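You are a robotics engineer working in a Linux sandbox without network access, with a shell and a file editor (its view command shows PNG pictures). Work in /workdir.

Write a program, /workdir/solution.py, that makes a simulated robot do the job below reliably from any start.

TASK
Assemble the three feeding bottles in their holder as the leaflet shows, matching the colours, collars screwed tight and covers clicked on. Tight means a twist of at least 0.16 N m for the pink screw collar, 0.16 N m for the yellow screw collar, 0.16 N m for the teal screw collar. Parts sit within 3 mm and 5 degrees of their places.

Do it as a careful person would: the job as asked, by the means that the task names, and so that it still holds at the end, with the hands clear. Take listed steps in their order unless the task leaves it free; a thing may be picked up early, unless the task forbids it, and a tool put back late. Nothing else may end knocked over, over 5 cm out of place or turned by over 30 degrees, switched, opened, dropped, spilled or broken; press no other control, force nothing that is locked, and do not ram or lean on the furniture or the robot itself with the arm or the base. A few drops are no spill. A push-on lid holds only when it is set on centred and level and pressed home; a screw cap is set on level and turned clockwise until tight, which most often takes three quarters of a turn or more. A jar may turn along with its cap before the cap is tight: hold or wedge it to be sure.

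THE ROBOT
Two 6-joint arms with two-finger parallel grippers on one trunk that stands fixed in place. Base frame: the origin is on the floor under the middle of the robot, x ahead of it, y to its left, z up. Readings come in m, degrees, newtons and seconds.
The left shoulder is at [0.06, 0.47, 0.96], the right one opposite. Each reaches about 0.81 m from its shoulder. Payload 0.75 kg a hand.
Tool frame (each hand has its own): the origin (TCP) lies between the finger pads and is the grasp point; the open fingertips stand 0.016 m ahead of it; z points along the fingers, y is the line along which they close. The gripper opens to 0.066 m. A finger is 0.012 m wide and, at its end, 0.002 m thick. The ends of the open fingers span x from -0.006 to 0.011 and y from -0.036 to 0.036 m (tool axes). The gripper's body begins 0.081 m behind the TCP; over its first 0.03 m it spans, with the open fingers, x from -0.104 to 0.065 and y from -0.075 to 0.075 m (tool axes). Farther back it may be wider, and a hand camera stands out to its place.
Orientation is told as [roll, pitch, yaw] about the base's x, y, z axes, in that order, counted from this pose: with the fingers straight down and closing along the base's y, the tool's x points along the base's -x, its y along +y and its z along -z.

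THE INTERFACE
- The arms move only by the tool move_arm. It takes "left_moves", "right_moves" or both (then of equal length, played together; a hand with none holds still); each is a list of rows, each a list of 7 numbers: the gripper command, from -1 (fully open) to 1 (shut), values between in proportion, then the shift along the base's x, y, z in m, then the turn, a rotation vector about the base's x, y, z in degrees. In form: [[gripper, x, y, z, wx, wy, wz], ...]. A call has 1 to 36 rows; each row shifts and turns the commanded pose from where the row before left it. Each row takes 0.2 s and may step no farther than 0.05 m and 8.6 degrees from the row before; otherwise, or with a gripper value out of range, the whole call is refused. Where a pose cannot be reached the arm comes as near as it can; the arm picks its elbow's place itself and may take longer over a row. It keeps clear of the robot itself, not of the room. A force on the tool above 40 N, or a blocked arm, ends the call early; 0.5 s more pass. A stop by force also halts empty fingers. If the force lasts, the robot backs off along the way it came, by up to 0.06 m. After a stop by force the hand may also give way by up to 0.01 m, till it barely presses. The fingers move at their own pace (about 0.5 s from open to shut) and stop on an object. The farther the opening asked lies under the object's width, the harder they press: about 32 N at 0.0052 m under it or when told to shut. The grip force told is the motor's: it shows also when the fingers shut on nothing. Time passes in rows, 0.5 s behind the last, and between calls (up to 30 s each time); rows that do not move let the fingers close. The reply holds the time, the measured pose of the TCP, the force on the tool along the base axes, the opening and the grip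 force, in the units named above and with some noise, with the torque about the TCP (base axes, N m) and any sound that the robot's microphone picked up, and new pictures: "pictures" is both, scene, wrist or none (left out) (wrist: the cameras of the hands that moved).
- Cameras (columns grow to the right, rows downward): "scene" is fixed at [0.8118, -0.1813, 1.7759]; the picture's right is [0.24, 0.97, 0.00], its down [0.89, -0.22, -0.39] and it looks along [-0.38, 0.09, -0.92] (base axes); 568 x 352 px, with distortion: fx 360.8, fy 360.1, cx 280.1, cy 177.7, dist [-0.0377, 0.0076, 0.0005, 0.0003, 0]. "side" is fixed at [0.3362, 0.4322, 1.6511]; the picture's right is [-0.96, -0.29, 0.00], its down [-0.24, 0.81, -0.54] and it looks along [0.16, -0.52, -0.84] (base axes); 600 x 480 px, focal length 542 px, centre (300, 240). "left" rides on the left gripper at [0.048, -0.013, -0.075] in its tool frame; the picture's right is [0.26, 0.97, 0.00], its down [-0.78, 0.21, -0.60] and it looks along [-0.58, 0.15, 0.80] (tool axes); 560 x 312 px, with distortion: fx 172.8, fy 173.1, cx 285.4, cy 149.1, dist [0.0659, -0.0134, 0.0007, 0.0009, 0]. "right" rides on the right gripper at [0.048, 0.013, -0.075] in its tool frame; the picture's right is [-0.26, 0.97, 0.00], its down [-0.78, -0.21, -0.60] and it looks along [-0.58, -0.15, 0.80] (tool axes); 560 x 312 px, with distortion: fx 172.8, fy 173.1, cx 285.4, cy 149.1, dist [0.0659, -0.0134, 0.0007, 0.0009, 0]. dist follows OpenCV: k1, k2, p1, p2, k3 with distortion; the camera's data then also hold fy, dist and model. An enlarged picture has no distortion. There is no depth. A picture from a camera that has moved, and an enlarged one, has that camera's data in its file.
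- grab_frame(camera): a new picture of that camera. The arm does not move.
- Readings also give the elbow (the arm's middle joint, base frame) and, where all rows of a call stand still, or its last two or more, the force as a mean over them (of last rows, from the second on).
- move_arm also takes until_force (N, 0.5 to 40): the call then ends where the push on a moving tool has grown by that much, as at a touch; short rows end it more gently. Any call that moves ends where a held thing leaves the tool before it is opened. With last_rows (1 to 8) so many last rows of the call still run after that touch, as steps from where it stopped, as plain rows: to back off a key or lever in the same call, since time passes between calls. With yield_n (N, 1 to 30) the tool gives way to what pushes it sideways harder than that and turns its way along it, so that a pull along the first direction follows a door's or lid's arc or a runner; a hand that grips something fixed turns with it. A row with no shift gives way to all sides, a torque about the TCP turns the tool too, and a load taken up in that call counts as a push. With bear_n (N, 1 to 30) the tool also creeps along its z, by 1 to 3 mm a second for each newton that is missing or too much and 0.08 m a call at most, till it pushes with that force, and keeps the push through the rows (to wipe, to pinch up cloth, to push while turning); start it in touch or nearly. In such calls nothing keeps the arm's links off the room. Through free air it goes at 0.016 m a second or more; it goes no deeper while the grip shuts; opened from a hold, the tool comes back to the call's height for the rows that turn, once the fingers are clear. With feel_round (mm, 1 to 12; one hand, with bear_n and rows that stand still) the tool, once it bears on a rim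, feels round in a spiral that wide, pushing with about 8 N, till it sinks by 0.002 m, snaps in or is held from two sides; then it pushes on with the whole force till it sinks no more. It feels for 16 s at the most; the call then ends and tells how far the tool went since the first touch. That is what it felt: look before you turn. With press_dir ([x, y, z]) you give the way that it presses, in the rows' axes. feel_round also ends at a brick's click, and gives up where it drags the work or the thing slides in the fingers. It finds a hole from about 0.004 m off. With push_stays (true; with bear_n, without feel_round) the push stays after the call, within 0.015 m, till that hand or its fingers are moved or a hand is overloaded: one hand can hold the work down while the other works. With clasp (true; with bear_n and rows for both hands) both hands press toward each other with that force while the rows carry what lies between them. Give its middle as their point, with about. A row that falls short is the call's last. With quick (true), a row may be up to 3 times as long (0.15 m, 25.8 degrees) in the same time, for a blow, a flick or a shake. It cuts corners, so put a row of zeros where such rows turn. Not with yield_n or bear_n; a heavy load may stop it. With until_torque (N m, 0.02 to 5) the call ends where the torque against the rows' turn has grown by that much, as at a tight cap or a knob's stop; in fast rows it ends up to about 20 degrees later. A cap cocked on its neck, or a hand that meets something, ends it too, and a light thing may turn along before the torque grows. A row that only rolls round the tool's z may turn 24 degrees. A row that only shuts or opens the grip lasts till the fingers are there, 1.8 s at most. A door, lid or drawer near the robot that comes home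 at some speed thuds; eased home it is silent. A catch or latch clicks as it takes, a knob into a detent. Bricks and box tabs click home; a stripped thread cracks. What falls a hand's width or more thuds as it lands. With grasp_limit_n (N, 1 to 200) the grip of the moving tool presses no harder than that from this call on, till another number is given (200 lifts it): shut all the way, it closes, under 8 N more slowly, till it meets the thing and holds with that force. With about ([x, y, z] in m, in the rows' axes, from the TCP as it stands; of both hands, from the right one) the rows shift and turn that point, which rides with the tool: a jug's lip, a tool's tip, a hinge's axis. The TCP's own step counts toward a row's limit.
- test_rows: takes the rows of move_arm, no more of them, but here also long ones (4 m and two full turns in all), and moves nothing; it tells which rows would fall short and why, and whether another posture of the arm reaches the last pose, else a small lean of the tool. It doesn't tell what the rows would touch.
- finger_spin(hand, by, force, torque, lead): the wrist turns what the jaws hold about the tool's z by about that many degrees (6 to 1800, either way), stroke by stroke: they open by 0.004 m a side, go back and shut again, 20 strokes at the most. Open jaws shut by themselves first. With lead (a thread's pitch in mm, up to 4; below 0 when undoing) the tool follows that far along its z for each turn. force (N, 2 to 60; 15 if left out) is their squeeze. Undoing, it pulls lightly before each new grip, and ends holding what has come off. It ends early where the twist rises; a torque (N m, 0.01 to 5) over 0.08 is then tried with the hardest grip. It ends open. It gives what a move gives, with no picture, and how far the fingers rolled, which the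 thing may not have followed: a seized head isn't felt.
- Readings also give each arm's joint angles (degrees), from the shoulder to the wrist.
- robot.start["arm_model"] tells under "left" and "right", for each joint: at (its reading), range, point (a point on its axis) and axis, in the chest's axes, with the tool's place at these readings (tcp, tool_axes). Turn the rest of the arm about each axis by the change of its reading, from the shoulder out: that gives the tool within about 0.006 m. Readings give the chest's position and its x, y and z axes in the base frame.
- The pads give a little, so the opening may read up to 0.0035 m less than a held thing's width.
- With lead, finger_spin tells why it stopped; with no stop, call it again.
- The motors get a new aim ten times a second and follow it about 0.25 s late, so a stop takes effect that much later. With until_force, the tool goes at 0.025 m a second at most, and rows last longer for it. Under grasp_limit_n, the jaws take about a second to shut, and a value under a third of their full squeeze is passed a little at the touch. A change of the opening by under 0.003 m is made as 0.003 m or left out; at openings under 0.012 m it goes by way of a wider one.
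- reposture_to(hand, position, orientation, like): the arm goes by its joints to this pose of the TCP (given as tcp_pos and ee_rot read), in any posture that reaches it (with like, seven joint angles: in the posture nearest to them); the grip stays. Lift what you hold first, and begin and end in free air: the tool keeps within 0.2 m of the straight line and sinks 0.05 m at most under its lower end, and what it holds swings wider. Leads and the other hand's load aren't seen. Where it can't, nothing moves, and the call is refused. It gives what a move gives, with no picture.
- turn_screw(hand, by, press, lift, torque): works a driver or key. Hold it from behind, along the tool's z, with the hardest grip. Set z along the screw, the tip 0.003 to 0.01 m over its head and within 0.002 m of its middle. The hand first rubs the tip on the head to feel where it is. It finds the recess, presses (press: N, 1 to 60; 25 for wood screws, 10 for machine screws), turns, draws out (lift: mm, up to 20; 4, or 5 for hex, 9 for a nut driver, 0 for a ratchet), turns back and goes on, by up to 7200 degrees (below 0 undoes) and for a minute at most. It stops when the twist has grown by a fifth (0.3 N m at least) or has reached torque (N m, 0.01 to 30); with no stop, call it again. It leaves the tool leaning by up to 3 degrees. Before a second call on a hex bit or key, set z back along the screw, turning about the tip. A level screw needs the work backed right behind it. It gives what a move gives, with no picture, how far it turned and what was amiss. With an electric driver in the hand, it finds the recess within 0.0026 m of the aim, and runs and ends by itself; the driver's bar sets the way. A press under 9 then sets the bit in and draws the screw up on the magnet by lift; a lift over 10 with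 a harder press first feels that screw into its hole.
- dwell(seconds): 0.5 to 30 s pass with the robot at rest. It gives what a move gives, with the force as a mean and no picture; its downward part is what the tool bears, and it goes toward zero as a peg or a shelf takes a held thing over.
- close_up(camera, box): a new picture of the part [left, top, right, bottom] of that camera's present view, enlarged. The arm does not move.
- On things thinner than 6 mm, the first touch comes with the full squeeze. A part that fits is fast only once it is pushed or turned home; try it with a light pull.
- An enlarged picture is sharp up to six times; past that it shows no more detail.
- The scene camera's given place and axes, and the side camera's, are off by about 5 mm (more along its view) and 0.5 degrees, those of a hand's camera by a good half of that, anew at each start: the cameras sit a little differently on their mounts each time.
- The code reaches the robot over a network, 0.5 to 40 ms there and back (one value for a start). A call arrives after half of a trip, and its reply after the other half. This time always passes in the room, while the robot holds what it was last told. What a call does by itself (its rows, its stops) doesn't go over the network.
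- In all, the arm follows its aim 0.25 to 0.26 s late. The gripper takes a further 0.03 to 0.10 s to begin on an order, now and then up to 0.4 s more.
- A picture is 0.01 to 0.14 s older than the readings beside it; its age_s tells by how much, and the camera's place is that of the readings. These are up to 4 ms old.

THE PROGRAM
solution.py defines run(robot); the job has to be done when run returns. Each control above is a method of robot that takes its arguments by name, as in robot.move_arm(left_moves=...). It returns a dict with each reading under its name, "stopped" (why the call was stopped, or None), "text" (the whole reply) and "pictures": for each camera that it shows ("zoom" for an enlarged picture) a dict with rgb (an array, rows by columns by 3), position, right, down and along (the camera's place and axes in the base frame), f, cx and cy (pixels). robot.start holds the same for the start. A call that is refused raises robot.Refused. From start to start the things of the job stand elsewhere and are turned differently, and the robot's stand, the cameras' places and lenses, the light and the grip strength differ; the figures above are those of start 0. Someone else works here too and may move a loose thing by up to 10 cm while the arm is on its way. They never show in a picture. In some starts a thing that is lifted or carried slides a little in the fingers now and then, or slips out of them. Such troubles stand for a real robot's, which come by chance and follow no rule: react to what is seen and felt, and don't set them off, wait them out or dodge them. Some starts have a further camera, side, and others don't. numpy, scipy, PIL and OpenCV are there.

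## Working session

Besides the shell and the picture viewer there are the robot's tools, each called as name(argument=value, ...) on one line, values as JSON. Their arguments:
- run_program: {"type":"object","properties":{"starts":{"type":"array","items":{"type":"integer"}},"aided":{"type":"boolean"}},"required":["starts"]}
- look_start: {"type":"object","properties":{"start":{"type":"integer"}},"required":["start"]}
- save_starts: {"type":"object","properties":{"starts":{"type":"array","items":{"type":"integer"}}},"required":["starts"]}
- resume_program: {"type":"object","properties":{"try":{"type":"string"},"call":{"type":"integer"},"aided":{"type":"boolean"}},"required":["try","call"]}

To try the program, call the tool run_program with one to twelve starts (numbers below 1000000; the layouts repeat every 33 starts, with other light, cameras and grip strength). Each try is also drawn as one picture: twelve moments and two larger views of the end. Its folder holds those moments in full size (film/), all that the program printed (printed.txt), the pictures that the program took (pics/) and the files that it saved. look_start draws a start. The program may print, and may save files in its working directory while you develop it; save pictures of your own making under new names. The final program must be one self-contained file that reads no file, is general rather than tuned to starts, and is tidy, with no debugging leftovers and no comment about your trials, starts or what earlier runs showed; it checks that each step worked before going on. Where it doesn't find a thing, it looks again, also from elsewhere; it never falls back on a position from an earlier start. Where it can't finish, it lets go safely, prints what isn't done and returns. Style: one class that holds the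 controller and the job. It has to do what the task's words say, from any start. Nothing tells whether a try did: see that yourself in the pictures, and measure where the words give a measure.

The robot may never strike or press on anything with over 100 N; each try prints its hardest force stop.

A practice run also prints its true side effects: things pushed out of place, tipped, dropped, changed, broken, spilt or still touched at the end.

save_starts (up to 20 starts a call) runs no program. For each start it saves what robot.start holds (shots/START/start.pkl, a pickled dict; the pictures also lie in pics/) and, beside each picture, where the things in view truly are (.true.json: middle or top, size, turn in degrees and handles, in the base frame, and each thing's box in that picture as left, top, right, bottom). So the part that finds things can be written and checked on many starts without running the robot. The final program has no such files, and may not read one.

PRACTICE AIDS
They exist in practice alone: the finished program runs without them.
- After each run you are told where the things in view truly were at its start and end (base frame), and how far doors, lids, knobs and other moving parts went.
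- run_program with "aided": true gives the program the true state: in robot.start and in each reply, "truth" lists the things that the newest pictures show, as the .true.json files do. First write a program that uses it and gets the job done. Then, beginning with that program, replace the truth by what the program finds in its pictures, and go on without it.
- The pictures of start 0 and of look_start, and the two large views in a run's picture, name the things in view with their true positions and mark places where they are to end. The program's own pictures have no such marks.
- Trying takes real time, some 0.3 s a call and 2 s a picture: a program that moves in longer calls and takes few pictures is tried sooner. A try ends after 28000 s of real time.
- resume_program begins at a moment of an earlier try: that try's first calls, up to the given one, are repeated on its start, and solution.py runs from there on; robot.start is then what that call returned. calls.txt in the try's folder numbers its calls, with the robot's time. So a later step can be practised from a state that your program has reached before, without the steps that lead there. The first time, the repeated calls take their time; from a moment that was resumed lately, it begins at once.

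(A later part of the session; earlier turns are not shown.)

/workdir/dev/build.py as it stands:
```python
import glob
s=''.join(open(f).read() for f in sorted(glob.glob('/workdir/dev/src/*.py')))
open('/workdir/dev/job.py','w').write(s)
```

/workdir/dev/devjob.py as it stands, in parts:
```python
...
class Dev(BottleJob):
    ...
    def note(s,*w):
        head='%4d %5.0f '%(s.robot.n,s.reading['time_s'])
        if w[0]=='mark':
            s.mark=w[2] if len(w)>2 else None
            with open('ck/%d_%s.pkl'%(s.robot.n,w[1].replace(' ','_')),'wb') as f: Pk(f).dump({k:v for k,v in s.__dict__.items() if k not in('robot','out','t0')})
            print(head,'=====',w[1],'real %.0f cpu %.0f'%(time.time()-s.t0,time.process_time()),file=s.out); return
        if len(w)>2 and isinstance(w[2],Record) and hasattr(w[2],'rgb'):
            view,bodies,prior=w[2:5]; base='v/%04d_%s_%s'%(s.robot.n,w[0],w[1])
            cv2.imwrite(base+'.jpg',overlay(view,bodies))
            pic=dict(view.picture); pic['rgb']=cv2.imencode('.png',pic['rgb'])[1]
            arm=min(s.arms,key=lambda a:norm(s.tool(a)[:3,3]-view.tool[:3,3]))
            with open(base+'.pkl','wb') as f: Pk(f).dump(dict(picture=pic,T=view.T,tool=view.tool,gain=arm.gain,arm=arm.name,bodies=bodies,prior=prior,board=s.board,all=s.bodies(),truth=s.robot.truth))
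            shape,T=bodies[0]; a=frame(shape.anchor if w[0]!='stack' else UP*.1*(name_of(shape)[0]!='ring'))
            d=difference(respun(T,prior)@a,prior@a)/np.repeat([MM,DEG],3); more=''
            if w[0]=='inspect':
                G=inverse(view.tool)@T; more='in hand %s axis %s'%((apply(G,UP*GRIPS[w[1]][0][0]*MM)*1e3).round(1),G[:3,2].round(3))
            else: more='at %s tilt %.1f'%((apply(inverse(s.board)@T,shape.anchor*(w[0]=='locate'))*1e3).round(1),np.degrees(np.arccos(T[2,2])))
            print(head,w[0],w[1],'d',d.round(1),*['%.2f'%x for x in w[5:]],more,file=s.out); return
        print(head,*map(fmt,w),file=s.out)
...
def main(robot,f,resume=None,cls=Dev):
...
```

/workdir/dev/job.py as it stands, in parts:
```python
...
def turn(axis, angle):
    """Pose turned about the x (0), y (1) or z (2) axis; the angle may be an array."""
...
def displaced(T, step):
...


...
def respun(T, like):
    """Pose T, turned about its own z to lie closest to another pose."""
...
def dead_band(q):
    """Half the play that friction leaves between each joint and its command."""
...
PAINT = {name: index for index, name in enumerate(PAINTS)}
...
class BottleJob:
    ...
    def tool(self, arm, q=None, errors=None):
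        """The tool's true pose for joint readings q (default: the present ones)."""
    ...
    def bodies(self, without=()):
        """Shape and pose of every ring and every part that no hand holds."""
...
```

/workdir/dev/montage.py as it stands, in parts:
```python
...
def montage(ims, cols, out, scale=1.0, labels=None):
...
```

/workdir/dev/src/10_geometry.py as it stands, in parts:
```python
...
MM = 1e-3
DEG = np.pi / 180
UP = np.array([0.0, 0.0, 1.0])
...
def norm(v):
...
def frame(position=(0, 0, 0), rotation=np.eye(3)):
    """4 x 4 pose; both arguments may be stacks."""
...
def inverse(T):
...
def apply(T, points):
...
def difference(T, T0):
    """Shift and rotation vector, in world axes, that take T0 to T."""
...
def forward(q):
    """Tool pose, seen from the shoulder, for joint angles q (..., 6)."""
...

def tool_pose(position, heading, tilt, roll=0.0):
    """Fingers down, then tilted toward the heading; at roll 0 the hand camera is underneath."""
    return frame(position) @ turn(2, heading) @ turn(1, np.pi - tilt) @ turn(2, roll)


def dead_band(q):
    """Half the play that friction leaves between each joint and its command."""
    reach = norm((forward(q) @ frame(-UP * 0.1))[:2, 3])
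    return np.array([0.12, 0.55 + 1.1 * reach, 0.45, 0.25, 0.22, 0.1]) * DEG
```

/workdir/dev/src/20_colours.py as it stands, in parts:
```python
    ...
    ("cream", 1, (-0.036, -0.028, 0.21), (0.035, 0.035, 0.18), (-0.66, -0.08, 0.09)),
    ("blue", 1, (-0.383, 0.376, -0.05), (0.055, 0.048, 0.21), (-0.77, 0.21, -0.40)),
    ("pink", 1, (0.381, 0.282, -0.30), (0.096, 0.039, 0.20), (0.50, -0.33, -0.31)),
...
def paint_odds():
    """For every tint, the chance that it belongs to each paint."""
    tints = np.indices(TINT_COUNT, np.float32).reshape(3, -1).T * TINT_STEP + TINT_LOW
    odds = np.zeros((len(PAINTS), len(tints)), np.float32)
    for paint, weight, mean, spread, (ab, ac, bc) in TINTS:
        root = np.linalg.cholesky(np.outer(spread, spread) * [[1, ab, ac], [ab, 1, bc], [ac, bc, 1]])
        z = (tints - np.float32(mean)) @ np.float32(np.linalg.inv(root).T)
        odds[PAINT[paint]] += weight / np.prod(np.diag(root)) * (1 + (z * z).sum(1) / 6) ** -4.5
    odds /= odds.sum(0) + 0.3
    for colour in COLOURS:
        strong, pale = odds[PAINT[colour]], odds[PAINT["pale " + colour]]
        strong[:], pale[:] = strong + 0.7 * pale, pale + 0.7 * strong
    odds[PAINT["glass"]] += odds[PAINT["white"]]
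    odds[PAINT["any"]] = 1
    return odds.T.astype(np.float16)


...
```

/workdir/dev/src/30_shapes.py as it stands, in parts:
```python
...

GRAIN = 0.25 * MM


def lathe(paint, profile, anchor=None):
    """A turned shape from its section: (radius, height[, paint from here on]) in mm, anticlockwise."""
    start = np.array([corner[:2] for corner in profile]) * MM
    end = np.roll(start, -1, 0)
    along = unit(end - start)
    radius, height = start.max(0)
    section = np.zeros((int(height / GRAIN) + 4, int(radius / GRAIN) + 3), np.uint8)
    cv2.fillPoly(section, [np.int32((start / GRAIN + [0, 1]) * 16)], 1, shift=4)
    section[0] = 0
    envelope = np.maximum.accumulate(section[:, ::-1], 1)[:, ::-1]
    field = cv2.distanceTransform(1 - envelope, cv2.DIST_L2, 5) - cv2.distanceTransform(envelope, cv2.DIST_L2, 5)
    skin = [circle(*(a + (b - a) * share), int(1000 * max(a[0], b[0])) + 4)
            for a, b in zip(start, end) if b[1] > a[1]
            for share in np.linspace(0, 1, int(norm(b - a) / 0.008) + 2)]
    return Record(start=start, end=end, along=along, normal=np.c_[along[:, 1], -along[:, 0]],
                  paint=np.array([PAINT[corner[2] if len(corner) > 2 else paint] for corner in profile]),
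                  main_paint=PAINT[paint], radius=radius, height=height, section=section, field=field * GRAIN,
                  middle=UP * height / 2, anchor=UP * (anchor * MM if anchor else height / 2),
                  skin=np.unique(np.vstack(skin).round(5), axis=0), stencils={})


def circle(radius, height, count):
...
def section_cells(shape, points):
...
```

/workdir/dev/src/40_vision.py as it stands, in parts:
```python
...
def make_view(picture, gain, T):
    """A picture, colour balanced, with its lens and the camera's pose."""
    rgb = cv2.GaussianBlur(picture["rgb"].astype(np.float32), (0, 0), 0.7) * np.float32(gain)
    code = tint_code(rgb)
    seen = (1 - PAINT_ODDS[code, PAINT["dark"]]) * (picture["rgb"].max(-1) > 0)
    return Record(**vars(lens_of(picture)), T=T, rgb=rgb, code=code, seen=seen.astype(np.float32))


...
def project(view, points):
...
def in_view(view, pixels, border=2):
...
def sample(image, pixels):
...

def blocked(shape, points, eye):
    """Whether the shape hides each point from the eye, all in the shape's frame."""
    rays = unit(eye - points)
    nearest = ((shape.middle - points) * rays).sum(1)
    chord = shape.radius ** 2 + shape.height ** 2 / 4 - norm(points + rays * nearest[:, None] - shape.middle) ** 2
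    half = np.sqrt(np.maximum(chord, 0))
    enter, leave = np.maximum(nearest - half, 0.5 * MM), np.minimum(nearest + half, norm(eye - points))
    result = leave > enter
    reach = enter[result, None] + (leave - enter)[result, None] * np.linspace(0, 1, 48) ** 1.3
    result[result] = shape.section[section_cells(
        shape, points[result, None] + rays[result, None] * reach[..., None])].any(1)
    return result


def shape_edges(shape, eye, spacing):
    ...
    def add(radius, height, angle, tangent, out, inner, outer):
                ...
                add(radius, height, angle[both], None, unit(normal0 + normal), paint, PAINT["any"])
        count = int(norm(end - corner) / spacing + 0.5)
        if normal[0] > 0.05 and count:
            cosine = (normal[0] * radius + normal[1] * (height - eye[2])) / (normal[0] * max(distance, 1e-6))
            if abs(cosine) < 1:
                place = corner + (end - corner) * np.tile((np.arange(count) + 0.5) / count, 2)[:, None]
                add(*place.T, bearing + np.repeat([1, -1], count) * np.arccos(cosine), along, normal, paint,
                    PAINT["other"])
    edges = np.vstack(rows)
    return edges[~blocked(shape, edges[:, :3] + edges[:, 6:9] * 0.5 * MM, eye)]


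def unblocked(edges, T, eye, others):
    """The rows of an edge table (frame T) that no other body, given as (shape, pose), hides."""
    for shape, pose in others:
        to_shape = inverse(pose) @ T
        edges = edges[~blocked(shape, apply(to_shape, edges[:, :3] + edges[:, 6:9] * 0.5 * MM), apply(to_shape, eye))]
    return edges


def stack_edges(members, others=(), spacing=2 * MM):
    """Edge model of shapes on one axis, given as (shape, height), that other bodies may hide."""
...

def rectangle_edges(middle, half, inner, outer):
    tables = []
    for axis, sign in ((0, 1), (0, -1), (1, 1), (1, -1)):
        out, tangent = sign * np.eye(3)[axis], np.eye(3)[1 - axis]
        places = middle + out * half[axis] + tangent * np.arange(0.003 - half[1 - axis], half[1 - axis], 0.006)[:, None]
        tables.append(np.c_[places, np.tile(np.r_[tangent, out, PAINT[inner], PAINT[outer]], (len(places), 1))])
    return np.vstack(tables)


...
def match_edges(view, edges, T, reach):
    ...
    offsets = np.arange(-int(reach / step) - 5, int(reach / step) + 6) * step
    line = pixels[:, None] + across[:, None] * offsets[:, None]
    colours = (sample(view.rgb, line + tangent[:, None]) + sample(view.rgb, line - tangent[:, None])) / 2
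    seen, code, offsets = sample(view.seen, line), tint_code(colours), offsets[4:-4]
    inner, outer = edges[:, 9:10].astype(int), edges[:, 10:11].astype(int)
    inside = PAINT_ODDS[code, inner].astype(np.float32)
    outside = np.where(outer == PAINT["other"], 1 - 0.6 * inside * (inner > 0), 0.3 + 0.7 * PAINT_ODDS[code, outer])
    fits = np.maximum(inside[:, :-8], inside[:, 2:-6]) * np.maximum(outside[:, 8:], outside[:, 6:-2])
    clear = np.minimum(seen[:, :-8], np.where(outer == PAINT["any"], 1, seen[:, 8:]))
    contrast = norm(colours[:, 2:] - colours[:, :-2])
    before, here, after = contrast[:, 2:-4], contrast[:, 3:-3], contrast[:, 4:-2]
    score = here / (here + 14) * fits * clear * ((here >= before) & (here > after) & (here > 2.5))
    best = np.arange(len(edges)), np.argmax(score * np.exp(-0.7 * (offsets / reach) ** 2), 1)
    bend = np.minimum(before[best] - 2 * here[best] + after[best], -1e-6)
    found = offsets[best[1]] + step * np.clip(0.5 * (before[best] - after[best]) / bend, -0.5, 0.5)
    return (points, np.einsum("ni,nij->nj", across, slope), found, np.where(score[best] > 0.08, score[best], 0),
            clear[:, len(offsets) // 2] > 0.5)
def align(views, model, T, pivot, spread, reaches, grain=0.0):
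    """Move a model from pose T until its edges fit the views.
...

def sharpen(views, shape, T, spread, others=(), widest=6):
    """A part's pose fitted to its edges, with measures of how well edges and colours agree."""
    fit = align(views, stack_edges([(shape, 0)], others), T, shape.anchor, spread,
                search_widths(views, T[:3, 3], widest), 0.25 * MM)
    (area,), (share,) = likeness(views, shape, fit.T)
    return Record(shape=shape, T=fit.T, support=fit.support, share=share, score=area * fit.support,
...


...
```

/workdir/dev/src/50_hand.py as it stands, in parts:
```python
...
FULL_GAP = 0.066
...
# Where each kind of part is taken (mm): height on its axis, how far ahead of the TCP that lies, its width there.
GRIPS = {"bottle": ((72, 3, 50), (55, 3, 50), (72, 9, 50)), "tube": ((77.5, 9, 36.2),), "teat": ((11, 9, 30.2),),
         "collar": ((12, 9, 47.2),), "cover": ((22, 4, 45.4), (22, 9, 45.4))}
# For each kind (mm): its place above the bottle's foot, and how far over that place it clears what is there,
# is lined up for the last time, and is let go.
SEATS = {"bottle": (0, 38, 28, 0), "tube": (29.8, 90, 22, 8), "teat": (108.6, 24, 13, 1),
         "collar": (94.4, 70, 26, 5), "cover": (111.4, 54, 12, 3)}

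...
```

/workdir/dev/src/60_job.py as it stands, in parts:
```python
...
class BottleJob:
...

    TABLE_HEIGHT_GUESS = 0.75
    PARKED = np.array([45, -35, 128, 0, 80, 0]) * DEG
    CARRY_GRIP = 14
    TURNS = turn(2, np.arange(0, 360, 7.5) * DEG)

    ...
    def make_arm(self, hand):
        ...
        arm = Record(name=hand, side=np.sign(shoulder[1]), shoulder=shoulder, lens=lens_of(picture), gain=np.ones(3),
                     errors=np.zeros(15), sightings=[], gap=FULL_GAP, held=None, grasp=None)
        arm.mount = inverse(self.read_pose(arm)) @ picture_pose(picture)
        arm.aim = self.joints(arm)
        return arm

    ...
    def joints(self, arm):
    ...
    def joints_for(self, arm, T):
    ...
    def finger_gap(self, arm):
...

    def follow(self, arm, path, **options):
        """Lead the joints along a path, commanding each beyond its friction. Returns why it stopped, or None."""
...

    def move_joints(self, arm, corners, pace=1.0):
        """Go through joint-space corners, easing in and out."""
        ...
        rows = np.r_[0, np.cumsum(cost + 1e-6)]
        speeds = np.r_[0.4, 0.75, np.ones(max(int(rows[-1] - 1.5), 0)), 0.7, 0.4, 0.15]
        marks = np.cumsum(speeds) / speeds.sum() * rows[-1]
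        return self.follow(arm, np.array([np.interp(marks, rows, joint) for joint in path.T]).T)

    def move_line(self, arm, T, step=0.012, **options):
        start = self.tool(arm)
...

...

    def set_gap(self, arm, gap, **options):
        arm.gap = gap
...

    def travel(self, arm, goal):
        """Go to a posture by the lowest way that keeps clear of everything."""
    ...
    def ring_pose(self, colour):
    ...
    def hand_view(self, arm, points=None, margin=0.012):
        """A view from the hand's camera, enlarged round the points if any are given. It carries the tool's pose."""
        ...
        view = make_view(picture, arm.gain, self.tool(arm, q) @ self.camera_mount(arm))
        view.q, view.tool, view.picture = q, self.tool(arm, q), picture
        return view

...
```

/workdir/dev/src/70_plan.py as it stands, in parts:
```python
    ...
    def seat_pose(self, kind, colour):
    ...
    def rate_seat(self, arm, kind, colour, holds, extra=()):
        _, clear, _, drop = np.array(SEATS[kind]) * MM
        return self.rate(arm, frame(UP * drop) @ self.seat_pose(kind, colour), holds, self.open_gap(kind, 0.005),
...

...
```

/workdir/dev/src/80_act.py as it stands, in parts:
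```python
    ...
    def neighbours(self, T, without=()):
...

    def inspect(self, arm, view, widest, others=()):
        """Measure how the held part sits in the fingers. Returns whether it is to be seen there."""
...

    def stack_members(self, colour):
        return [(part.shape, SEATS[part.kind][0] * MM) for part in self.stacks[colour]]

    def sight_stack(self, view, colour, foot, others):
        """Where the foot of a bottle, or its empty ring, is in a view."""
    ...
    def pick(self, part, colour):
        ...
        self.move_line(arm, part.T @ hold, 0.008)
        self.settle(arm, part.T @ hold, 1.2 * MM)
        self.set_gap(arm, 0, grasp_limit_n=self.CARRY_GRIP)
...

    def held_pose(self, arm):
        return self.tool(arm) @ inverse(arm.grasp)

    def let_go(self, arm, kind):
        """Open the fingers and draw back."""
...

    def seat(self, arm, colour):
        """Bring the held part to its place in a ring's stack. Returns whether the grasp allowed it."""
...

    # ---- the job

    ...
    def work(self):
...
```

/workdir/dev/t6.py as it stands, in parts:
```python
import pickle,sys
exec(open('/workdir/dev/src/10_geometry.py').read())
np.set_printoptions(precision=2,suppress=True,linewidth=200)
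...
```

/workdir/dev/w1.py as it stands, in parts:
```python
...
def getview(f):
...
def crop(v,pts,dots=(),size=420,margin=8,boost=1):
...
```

View /workdir/dev/v/m1.png

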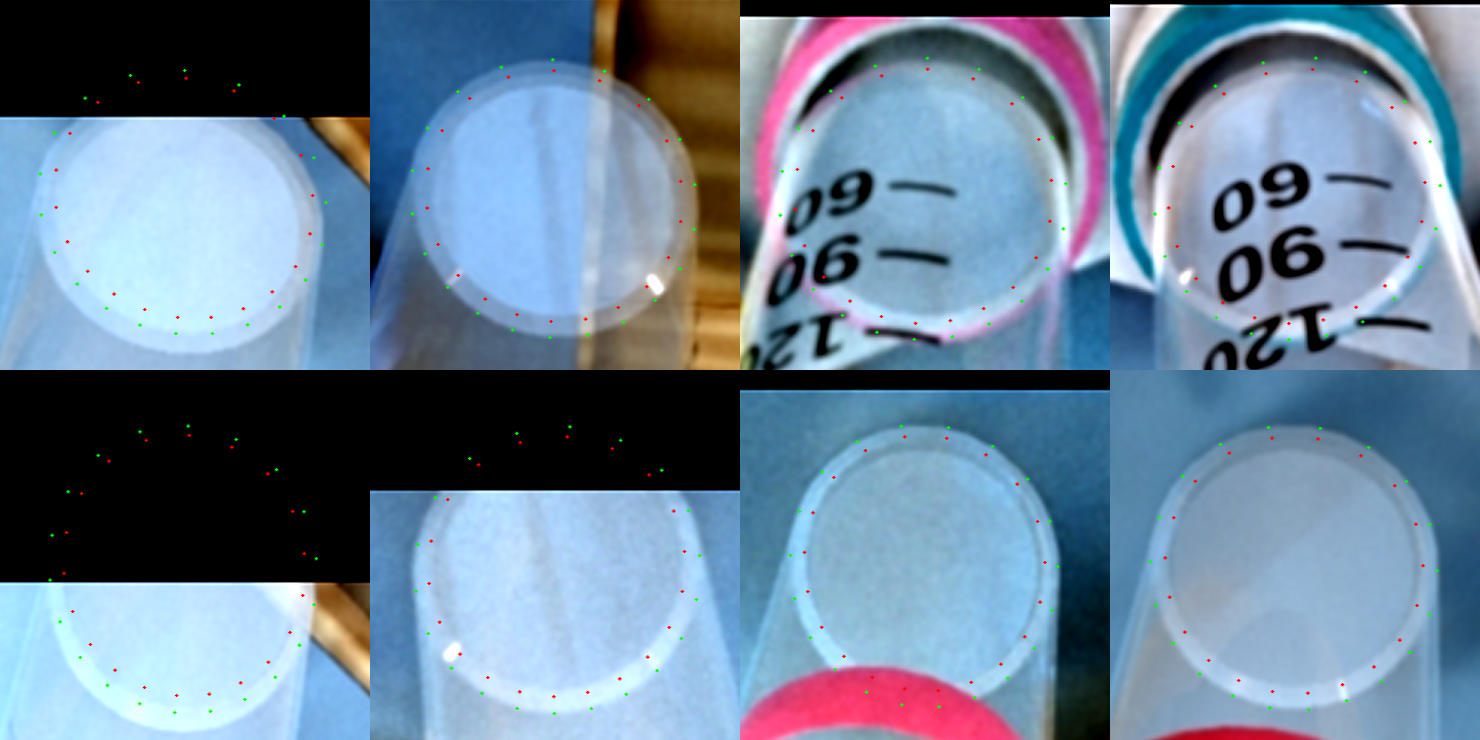

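```bash
cd /workdir && python - <<'E'
def sub(p,*pairs):
    p='dev/src/'+p; s=open(p).read()
    for a,b in pairs:
        assert s.count(a)==1,(p,a,s.count(a)); s=s.replace(a,b)
    open(p,'w').write(s)
open('dev/sub.py','w').write('''def sub(p,*pairs):
    p='/workdir/dev/src/'+p; s=open(p).read()
    for a,b in pairs:
        assert s.count(a)==1,(p,a,s.count(a)); s=s.replace(a,b)
    open(p,'w').write(s)
''')
sub('10_geometry.py',('''    reach = norm((forward(q) @ frame(-UP * 0.1))[:2, 3])
    return np.array([0.12, 0.55 + 1.1 * reach, 0.45, 0.25, 0.22, 0.1]) * DEG''','''    return np.array([0.08, 0.58 + 1.02 * abs(np.sin(q[1] + 0.2)), 0.25, 0.12, 0.12, 0.08]) * DEG'''),
('''def tool_pose(''','''def jacobian_of(q):
    return np.array([difference(T, forward(q)) for T in forward(q + np.eye(6) * 1e-5)]).T / 1e-5


def tool_pose('''))
sub('30_shapes.py',('''    skin = [circle''','''    opaque = section.copy()
    if paint == "glass":
        band = next(index for index, corner in enumerate(profile) if len(corner) > 2)
        opaque[:] = 0
        opaque[int(start[band, 1] / GRAIN):int(end[band, 1] / GRAIN), -9:-2] = 1
    skin = [circle'''),('section=section, field=field * GRAIN,\n                  middle','section=section, opaque=opaque,\n                  field=field * GRAIN, middle'),
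('anchor=UP * (anchor * MM if anchor else height / 2),\n','anchor=UP * (anchor * MM if anchor else height / 2),\n'))
sub('40_vision.py',('def blocked(shape, points, eye):\n    """Whether the shape hides each point from the eye, all in the shape\'s frame."""','def blocked(shape, section, points, eye):\n    """Whether that section of the shape hides each point from the eye, all in the shape\'s frame."""'),
('result[result] = shape.section[section_cells(\n        shape, points[result, None] + rays[result, None] * reach[..., None])].any(1)','result[result] = section[section_cells(shape, points[result, None] + rays[result, None] * reach[..., None])].any(1)'),
('''    edges = np.vstack(rows)
    return edges[~blocked(shape, edges[:, :3] + edges[:, 6:9] * 0.5 * MM, eye)]''','''    edges = np.vstack(rows)
    edges = edges[~blocked(shape, shape.section, edges[:, :3] + edges[:, 6:9] * 0.5 * MM, eye)]
    if shape.main_paint == PAINT["glass"] and eye[2] > 0.3 * distance:
        add(*GLASS_FLOOR, bearing + np.arange(2, 2 * np.pi - 2, spacing / GLASS_FLOOR[0]), None, (1, 0), PAINT["any"],
            PAINT["other"])
        edges = np.vstack([edges, rows[-1][~blocked(shape, shape.opaque, rows[-1][:, :3], eye)]])
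    return edges'''),
('''        edges = edges[~blocked(shape, apply(to_shape, edges[:, :3] + edges[:, 6:9] * 0.5 * MM), apply(to_shape, eye))]''','''        points = apply(to_shape, edges[:, :3] + edges[:, 6:9] * 0.5 * MM)
        edges = edges[~blocked(shape, shape.opaque, points, apply(to_shape, eye))]'''),
('def rectangle_edges(','''def squeezed(model, direction, share):
    """An edge model pressed to a share of its width along a direction."""
    def edges(T, eye):
        local = direction @ T[:3, :3]
        scale = np.eye(3) + (share - 1) * np.outer(local, local)
        table = model(T, np.linalg.solve(scale, eye))
        return np.c_[table[:, :3] @ scale, table[:, 3:6] @ scale, table[:, 6:]]
    return edges


def rectangle_edges('''),
('seen=seen.astype(np.float32))','seen=seen.astype(np.float32), doubt=0.0)'),
('''    clear = np.minimum(seen''','''    fits += view.doubt * (1 - fits)
    clear = np.minimum(seen'''),
('''def sharpen(views, shape, T, spread, others=(), widest=6):''','''def sharpen(views, shape, T, spread, others=(), widest=6, squeeze=(UP, 1)):'''),
('''    fit = align(views, stack_edges([(shape, 0)], others), T, shape.anchor, spread,''','''    fit = align(views, squeezed(stack_edges([(shape, 0)], others), *squeeze), T, shape.anchor, spread,'''))
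sub('30_shapes.py',('GRAIN = 0.25 * MM\n','GRAIN = 0.25 * MM\nGLASS_FLOOR = (24.5 * MM, 3 * MM)\n'))
E
python dev/build.py; cd dev; cat > w2.py <<'E'
from w1 import *
import sys
def pixels(v,shape,T,shrink=3):
    m=np.zeros(v.seen.shape,np.uint8)
    for a,b in zip(shape.start,shape.end):
        if b[1]>=a[1]:
            P=apply(T,np.vstack([circle(*a,20),circle(*b,20)])); cv2.fillConvexPoly(m,cv2.convexHull(np.int32(np.clip(project(v,P),-999,2999))),1)
    return cv2.erode(m,np.ones((2*shrink+1,)*2,np.uint8))>0
def tint(rgb):
    r,g,b=np.moveaxis(np.log((rgb+8)/138),-1,0); return np.stack([r-g,b-g,g],-1)
if __name__=='__main__':
  for kind in('tube','teat'):
    X=[]
    for f in sorted(glob.glob(f'../runs/010_start4*/v/*_{kind}.pkl')):
        d=getview(f); shape,T=d.bodies[0]
        if kind=='teat' and 'inspect' in f:
            y=d.tool[:3,1]; G=inverse(d.tool)@T; G[1,3]=0; T=d.tool@G; T[:3,:3]=(np.eye(3)-.4*np.outer(y,y))@T[:3,:3]
        m=pixels(d.view,shape,T)
        if kind=='tube': m&=pixels(d.view,lathe('blue',[(0,68),(10,68),(15,72),(15,78),(12,78),(12,87),(0,87)]),T)
        t=tint(d.view.rgb[m])
        if len(t)>100: X.append(t[np.random.choice(len(t),300)])
    X=np.vstack(X)
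    for lo,hi in((-3,-1.3),(-1.3,-1),(-1,-.7),(-.7,-.4),(-.4,-.1),(-.1,1)):
        x=X[(X[:,2]>lo)&(X[:,2]<=hi)]
        if len(x)>20: print(kind,lo,hi,len(x),np.median(x,0),x.std(0),'%.2f'%np.corrcoef(x.T)[0,1])
  X=[]
  for f in sorted(glob.glob(f'../runs/010_start4*/v/*_inspect_t*.pkl')):
    d=getview(f); v=d.view
    P=np.array([(x,s*21,z) for s in(1,-1) for z in np.arange(-30,-5,3) for x in np.arange(-8,12,3)])*MM
    uv=project(v,apply(d.tool,P)); uv=uv[in_view(v,uv)]
    if len(uv): X.append(tint(sample(v.rgb,uv[None])[0]))
  X=np.vstack(X); print('finger',len(X),np.percentile(X,[2,16,50,84,98],axis=0).T)
E
python w2.py
```

```text
tube -3 -1.3 432 [-0.418  0.428 -1.442] [0.088 0.063 0.156] -0.81
tube -1.3 -1 1709 [-0.413  0.435 -1.104] [0.102 0.092 0.081] -0.91
tube -1 -0.7 6250 [-0.394  0.42  -0.82 ] [0.071 0.063 0.082] -0.81
tube -0.7 -0.4 7222 [-0.386  0.41  -0.555] [0.065 0.061 0.088] -0.81
tube -0.4 -0.1 7542 [-0.412  0.414 -0.253] [0.074 0.071 0.087] -0.83
tube -0.1 1 6545 [-0.401  0.378  0.023] [0.091 0.075 0.092] -0.94
teat -1 -0.7 48 [-0.017 -0.042 -0.798] [0.042 0.052 0.07 ] -0.83
teat -0.7 -0.4 364 [ 0.009 -0.075 -0.474] [0.041 0.045 0.075] -0.90
teat -0.4 -0.1 1598 [ 0.013 -0.08  -0.224] [0.039 0.045 0.083] -0.85
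teat -0.1 1 3075 [-0.008 -0.065  0.074] [0.029 0.035 0.119] -0.80
finger 6457 [[-0.233 -0.167 -0.103 -0.034  0.039]
 [-0.054  0.037  0.107  0.171  0.24 ]
 [-2.121 -1.799 -1.277 -0.97  -0.74 ]]
```

```bash
cd /workdir/dev && python - <<'E'
from sub import sub
sub('20_colours.py',('''    ("blue", 1, (-0.383''','''    ("cream", 0.3, (-0.004, -0.068, -0.05), (0.032, 0.038, 0.2), (-0.8, 0, 0)),
    ("blue", 1, (-0.383'''),
('''        root = np.linalg.cholesky(np.outer(spread, spread) * [[1, ab, ac], [ab, 1, bc], [ac, bc, 1]])
        z = (tints - np.float32(mean)) @ np.float32(np.linalg.inv(root).T)
        odds[PAINT[paint]] += weight / np.prod(np.diag(root)) * (1 + (z * z).sum(1) / 6) ** -4.5
''','''        lit = (weight, mean, np.outer(spread, spread) * [[1, ab, ac], [ab, 1, bc], [ac, bc, 1]])
        shaded = (weight / 4, mean - 0.6 * UP, lit[2] * [[1.5, 1.5, 0], [1.5, 1.5, 0], [0, 0, 0]] + np.diag(0.08 * UP))
        for share, middle, covariance in (lit,) if paint in ("dark", "glass", "white") else (lit, shaded):
            root = np.linalg.cholesky(covariance)
            z = (tints - np.float32(middle)) @ np.float32(np.linalg.inv(root).T)
            odds[PAINT[paint]] += share / np.prod(np.diag(root)) * (1 + (z * z).sum(1) / 6) ** -4.5
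'''))
E
python build.py; OMP_NUM_THREADS=1 python u3.py 2>&1 | cut -c1-100; cat > w3.py <<'E'
from w1 import *
ims=[]
for f,gap in (('49/v/0243_inspect_teat',26.8),('41/v/0225_inspect_teat',27.6),('44/v/0256_inspect_teat',22.2),('40/v/0315_inspect_teat',26.4),('40/v/0317_inspect_teat',26.3),('40/v/0323_inspect_teat',26.3),('49/v/0092_inspect_bottle',0),('49/v/0095_inspect_bottle',0)):
    d=getview(f'../runs/010_start{f}.pkl'); v=d.view; v.doubt=.3; shape=d.bodies[0][0]; G=inverse(d.tool)@d.prior; G[1,3]-=apply(G,UP*.011)[1] if gap else 0; T0=d.tool@G; R=[]
    for share in (.64,.68,.72,.76,.8,.84,.88) if gap else (1,):
        r=sharpen([v],shape,T0,[.004]*3+[.15]*3,(),6,(d.tool[:3,1],share)); R.append((r.support,share,r.T))
    s,share,T=max(R,key=lambda r:r[0]); G=inverse(d.tool)@T
    print(f,gap,['%.2f'%r[0] for r in R],share,apply(G,UP*.011)*1e3,G[:3,2],difference(T,d.prior)/np.repeat([MM,DEG],3))
    E=squeezed(stack_edges([(shape,0)]),d.tool[:3,1],share)(T,apply(inverse(T),v.T[:3,3])); P=apply(T,E[:,:3])
    ims.append(crop(v,P[in_view(v,project(v,P))],[(P,(0,0,255))],370,12))
montage(ims,4,'v/m1.png')
E
python w3.py
```

```text
33 [-0.002 -0.007  0.006  0.     0.     0.003] 1.8 5.7 
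   silicone teat t0 err 8.4 tilt 17 share 0.57 sup 0.75
36 [-0.    -0.    -0.02   0.     0.     0.002] 1.9 4.9 
   pink feeding bottle t0 err 1.2 tilt 0 share 0.31 sup 0.89
46 [-0.001  0.01  -0.009  0.     0.    -0.001] 2.0 5.2 
   silicone teat t0 err 8.1 tilt 17 share 0.61 sup 0.82
   yellow feeding bottle t0 err 12.7 tilt 0 share 0.33 sup 0.88
62 [ 0.014 -0.01  -0.009  0.     0.     0.008] 2.2 5.4 
   blue vent tube t6 err 26.0 tilt 39 share 0.87 sup 0.46
63 [0.001 0.005 0.006 0.    0.    0.004] 1.9 4.7 
   teal feeding bottle t0 err 0.9 tilt 0 share 0.26 sup 0.90
43 [ 0.021 -0.001 -0.016  0.     0.     0.002] 2.0 5.3 
   silicone teat t23 err 14.8 tilt 31 share 0.73 sup 0.69
   silicone teat t0 err 7.6 tilt 16 share 0.63 sup 0.77
49/v/0243_inspect_teat 26.8 ['0.75', '0.70', '0.85', '0.86', '0.71', '0.54', '0.54'] 0.76 [-0.469 -1.319 11.911] [-0.607  0.012 -0.794] [ 7.178  2.03  -0.555  2.5   -1.252  2.693]
41/v/0225_inspect_teat 27.6 ['0.69', '0.75', '0.90', '0.90', '0.70', '0.66', '0.61'] 0.76 [ 0.069 -1.116  8.562] [-0.59   0.008 -0.807] [ 0.658 -0.345  0.159  0.499  0.48  -1.124]
44/v/0256_inspect_teat 22.2 ['0.63', '0.72', '0.78', '0.84', '0.86', '0.62', '0.61'] 0.8 [-3.249  0.667  8.875] [-0.01 -0.01 -1.  ] [ 1.161 -0.754 -0.969  0.584  0.504 -1.437]
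40/v/0315_inspect_teat 26.4 ['0.76', '0.91', '0.98', '0.86', '0.85', '0.84', '0.76'] 0.72 [-0.386  0.653 10.04 ] [-0.774 -0.001 -0.633] [-0.611  0.314  0.298 -0.683 -0.286  0.449]
40/v/0317_inspect_teat 26.3 ['0.78', '0.79', '0.91', '0.70', '0.76', '0.71', '0.66'] 0.72 [-0.619  0.667 10.341] [-0.764 -0.004 -0.646] [ 0.234  1.37  -0.253  0.317 -1.465 -1.421]
40/v/0323_inspect_teat 26.3 ['0.73', '0.78', '0.89', '0.64', '0.58', '0.54', '0.51'] 0.72 [-0.622  0.586 10.35 ] [-0.795 -0.01  -0.607] [ 0.107  1.064 -0.177 -1.326  0.014 -0.411]
49/v/0092_inspect_bottle 0 ['0.68'] 1 [21.774  2.85  67.211] [-0.335 -0.055 -0.941] [ 0.967  1.816  0.46   0.528 -1.245 -0.005]
49/v/0095_inspect_bottle 0 ['0.59'] 1 [22.372  3.227 66.633] [-0.338 -0.058 -0.939] [ 0.158  1.503  0.187  0.741 -0.15   0.004]
```

View /workdir/dev/v/m1.png

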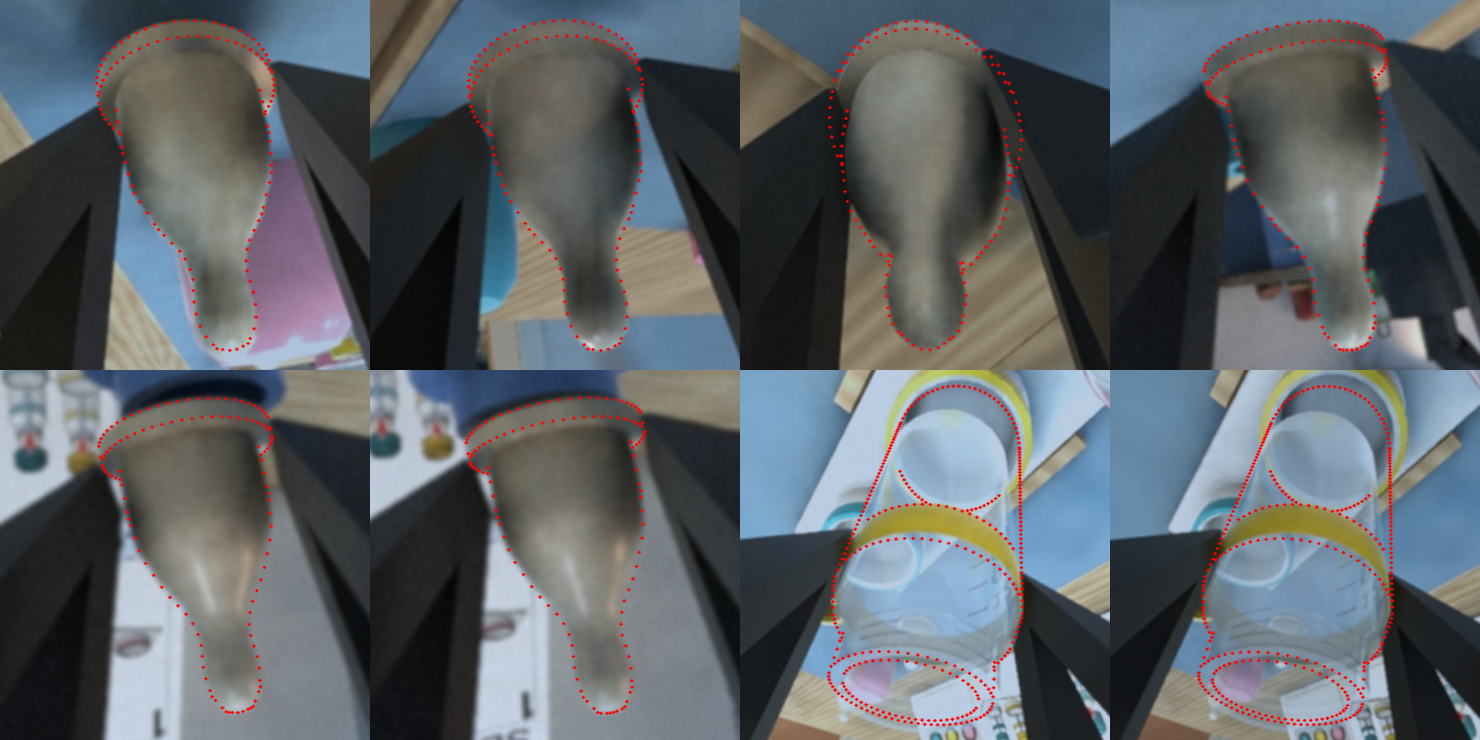

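```bash
cd /workdir/dev && python - <<'E'
from sub import sub
s=open('src/60_job.py').read()
a=s.index('    def follow('); b=s.index('    def move_joints(')
c=s.index('    def move_line('); d=s.index('    def set_gap(')
s=s[:a]+'''    def follow(self, arm, path, blind=False, **options):
        """Lead the joints along a path, commanding each beyond its friction. Returns why it stopped, or None.

        The path starts where the arm is measured to be or, if blind, where the last path ended.
        """
        last, lead = arm.planned, arm.lead
        if not blind:
            last = self.joints(arm)
            lead = np.clip(lead - (last - arm.reached), -dead_band(last), dead_band(last))
        aim, rows = forward(last + lead), []
        grip = float(np.clip(1 - 2 * arm.gap / FULL_GAP, -1, 1))
        for q in path:
            lead, last = np.clip(lead + 10 * (q - last), -dead_band(q), dead_band(q)), q
            step = difference(forward(q + lead), aim)
            count = int(max(norm(step[:3]) / 0.049, norm(step[3:]) / (8.5 * DEG))) + 1
            rows += [[grip, *(step[:3] / count).tolist(), *(step[3:] / count / DEG).tolist()]] * count
            aim = forward(q + lead)
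        for first in range(0, len(rows), 36):
            self.reading = self.robot.move_arm(**{arm.name + "_moves": rows[first:first + 36]}, **options)
            if self.reading["stopped"]:
                last, lead = self.joints(arm), np.zeros(6)
                self.note("stopped:", self.reading["stopped"])
                break
        arm.planned, arm.lead, arm.reached = last, lead, self.joints(arm)
        return self.reading["stopped"]

'''+s[b:c]+'''    def move_line(self, arm, T, step=0.012, blind=False, **options):
        start = self.tool(arm, arm.planned if blind else None)
        way = difference(T, start)
        count = int(max(norm(way[:3]) / step, norm(way[3:]) / (4 * DEG))) + 1
        path = self.joints_for(arm, np.array([displaced(start, way * k / count) for k in range(1, count + 1)]))
        if np.isnan(path).any():
            raise RuntimeError("a pose is out of reach")
        return self.follow(arm, path, blind, **options)

    def settle(self, arm, T, sideways=0.7 * MM, upright=3 * MM, tries=4):
        """Correct until the tool is within these distances of T, sparing the shoulder, which sticks the most."""
        for _ in range(tries):
            q, error = self.joints(arm), difference(T, self.tool(arm))
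            if self.bears(arm):
                error[2] = max(error[2], 0)
            level = abs(error[2]) < upright
            if level and norm(error[:2]) < sideways and norm(error[3:]) < 1.5 * DEG:
                break
            scale = np.array([0.2 * MM, 0.2 * MM, 2 * MM, 0.7 * DEG, 0.7 * DEG, DEG])
            damping = np.diag(1 / np.array([5, 0.08 if level else 5, 5, 5, 5, 5]) / DEG)
            self.follow(arm, [q + np.linalg.lstsq(np.vstack([jacobian_of(q) / scale[:, None], damping]),
                                                  np.r_[error / scale, np.zeros(6)], rcond=None)[0]])

    def bears(self, arm):
        """Whether the tool presses down on something, beyond what the joints' friction shows."""
        return self.reading[arm.name + "_ft_force"][2] > 7.5

    def relax(self, arm):
        """Stop pressing: bring the command back to where the arm is."""
        self.follow(arm, [self.joints(arm)], blind=True)

'''+s[d:]
open('src/60_job.py','w').write(s)
sub('60_job.py',("        arm.aim = self.joints(arm)\n","        arm.planned = arm.reached = self.joints(arm)\n"),
("gap=FULL_GAP, held=None, grasp=None)","lead=np.zeros(6), gap=FULL_GAP, held=None, grasp=None, squash=1)"),
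("    CARRY_GRIP = 14\n",""),
("0.7, 0.4, 0.15]\n","0.7, 0.4, 0.15, 0]\n"),
("view.q, view.tool, view.picture = q, self.tool(arm, q), picture","view.q, view.tool, view.picture, view.doubt = q, self.tool(arm, q), picture, 0.3"))
sub('50_hand.py',('"teat": ((11, 9, 30.2),),\n         "collar": ((12, 9, 47.2),)','"teat": ((14, 10, 30.2),),\n         "collar": ((13, 10, 47.2),)'),
('''# For each kind (mm): its place above the bottle's foot, and how far over that place it clears what is there,
# is lined up for the last time, and is let go.
SEATS = {"bottle": (0, 38, 28, 0), "tube": (29.8, 90, 22, 8), "teat": (108.6, 24, 13, 1),
         "collar": (94.4, 70, 26, 5), "cover": (111.4, 54, 12, 3)}''','''GRIP_FORCES = {"bottle": 16, "tube": 14, "teat": 4, "collar": 16, "cover": 14}
# For each kind (mm): its place above the bottle's foot, and how far over that place it clears what is there,
# is lined up, has entered, and is let go.
SEATS = {"bottle": (0, 40, 31, 14, 1), "tube": (29.8, 90, 22, 8, 8), "teat": (108.6, 26, 14, 1, 1),
         "collar": (94.4, 70, 28, 7, 7), "cover": (111.4, 54, 12, 2, 2)}'''))
sub('70_plan.py',("_, clear, _, drop = np","_, clear, _, _, drop = np"))
s=open('src/80_act.py').read()
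a=s.index('    def inspect('); b=s.index('    def stack_members(')
s=s[:a]+'''    def holds(self, arm):
        """Whether the fingers are apart by about the width of the part that they should hold."""
        return -9 < self.finger_gap(arm) / MM - GRIPS[arm.held.kind][0][2] < 7

    def inspect(self, arm, view, others=()):
        """Measure how the held part sits in the fingers. Returns whether it is to be seen there."""
        part, T = arm.held, view.tool @ inverse(arm.grasp)
        pads = view.tool @ frame(UP * 0.008)

        def fitted(start, squash):
            find = sharpen([view], part.shape, start, [0.004] * 3 + [0.15] * 3, others, 4, (pads[:3, 1], squash))
            find.squash = squash
            return find

        best = fitted(T, arm.squash)
        for swings, slides in (((-5, 5), (0,)), ((-12, 0, 12), (-5, 5)), ((-30, -20, 20, 30), (0,))):
            if best.support < (0.8 if len(slides) > 1 or len(swings) > 2 else 0.92):
                starts = [frame(UP * slide * MM) @ pads @ turn(1, swing * DEG) @ inverse(pads) @ T
                          for swing in swings for slide in slides]
                best = max([best] + [fitted(start, arm.squash) for start in starts], key=lambda find: find.support)
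        if part.kind == "teat":
            best = max((fitted(best.T, squash) for squash in arm.squash + np.array([0, -0.02, 0.02, -0.05, 0.05])),
                       key=lambda find: find.support)
        self.note("inspect", part.kind, view, [(part.shape, best.T)], T, best.squash, best.support)
        if best.support < 0.45:
            return False
        arm.grasp, arm.squash = inverse(respun(best.T, T)) @ view.tool, best.squash
        return True

'''+s[b:]
a=s.index('        self.settle(arm, part.T @ hold, 1.2'); b=s.index('    def held_pose(')
s=s[:a]+'''        self.settle(arm, part.T @ hold, 1.5 * MM, 2 * MM, 2)
        self.set_gap(arm, 0, grasp_limit_n=GRIP_FORCES[part.kind])
        self.note("gripped", self.finger_gap(arm) / MM, self.reading[arm.name + "_gripper_force"], difference(self.tool(arm), part.T @ hold)[:3] / MM)
        self.loose = [other for other in self.loose if other is not part]
        arm.held, arm.grasp, arm.squash = part, inverse(part.T) @ self.tool(arm), 0.93 if part.kind == "teat" else 1
        if self.holds(arm):
            self.set_gap(arm, 0)
            self.move_line(arm, frame(UP * 0.03) @ self.tool(arm), 0.008)
        if not self.holds(arm) or not self.inspect(arm, self.hand_view(arm, apply(self.held_pose(arm), part.shape.skin))):
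            raise RuntimeError("lost")
        return plan

'''+s[b:]
a=s.index('    def seat('); b=s.index('    # ---- the job')
s=s[:a]+'''    def sight(self, arm, colour, foot):
        """Measure, in one picture, the held part in the fingers and the stack under it. Returns the stack's foot."""
        part, T = arm.held, self.held_pose(arm)
        lower = apply(foot, circle(0.028, {"bottle": 0.012, "tube": 0.07}.get(part.kind, 0.09), 12))
        view = self.hand_view(arm, np.vstack([apply(T, part.shape.skin), lower]), 0.006)
        if not self.holds(arm) or not self.inspect(arm, view, self.neighbours(T)):
            raise RuntimeError("lost")
        return self.sight_stack(view, colour, foot, [(part.shape, self.held_pose(arm))])

    def seat(self, arm, colour):
        """Bring the held part to its place in a ring's stack. Returns whether it could be let go there."""
        part, foot = arm.held, self.ring_pose(colour)
        height, clear, line_up, entered, drop = np.array(SEATS[part.kind]) * MM
        cost = self.rate_seat(arm, part.kind, colour, arm.grasp[None])[0][:, 0]
        self.note("seat cost", cost.min())
        if not np.isfinite(cost.min()):
            return False
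        spin = self.TURNS[np.argmin(cost)]

        def pose(above):
            return frame(apply(foot, UP * height) + UP * above, self.board[:3, :3]) @ spin @ arm.grasp

        def offset(above):
            return difference(self.held_pose(arm), pose(above) @ inverse(arm.grasp)) / np.repeat([MM, DEG], 3)

        self.travel(arm, self.joints_for(arm, pose(clear)))
        foot = self.sight(arm, colour, foot)
        for _ in range(6):
            self.move_line(arm, pose(line_up), 0.006)
            foot = self.sight(arm, colour, foot)
            self.settle(arm, pose(line_up), {"bottle": 1.5, "tube": 2, "collar": 1}.get(part.kind, 0.6) * MM)
            self.note("lined", offset(line_up))
            self.note("mark", "lined " + part.kind, Record(arm=arm.name, colour=colour, foot=foot, spin=spin))
            self.move_line(arm, pose(entered), 0.003)
            foot = self.sight(arm, colour, foot)
            self.note("down", offset(entered), self.reading[arm.name + "_ft_force"])
            if offset(entered)[2] < 4:
                break
            self.relax(arm)
        else:
            self.move_line(arm, pose(clear), 0.006)
            return False
        if drop < entered:
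            self.move_line(arm, frame(UP * (drop - entered)) @ self.tool(arm), 0.004)
        if self.bears(arm):
            self.relax(arm)
        part.T = self.seat_pose(part.kind, colour)
        self.let_go(arm, part.kind)
        view = self.hand_view(arm, apply(part.T, part.shape.skin))
        foot = self.sight_stack(view, colour, foot, [(part.shape, part.T)])
        self.stacks[colour].append(part)
        find = max((sharpen([view], part.shape, foot @ frame(UP * (height + above)), [0.002] * 2 + [0.004] + [0.1] * 3,
                            self.neighbours(foot, [part]), 4) for above in (0, 0.004, 0.008)), key=lambda find: find.support)
        self.note("seated", part.kind, view, [(part.shape, find.T)], foot @ frame(UP * height), find.share, find.support)
        return True

'''+s[b:]
open('src/80_act.py','w').write(s)
s=open('devjob.py').read()
s=s.replace("arm=arm.name,bodies=bodies","arm=arm.name,squash=arm.squash,gap=s.finger_gap(arm),bodies=bodies")
open('devjob.py','w').write(s)
E
python build.py; cat > ../solution.py <<'E'
import sys; sys.path.insert(0,'/workdir/dev')
from devjob import *
def run(robot): main(robot,lambda j:j.work())
E
python -c "import devjob"
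```

```text
(no output)
```

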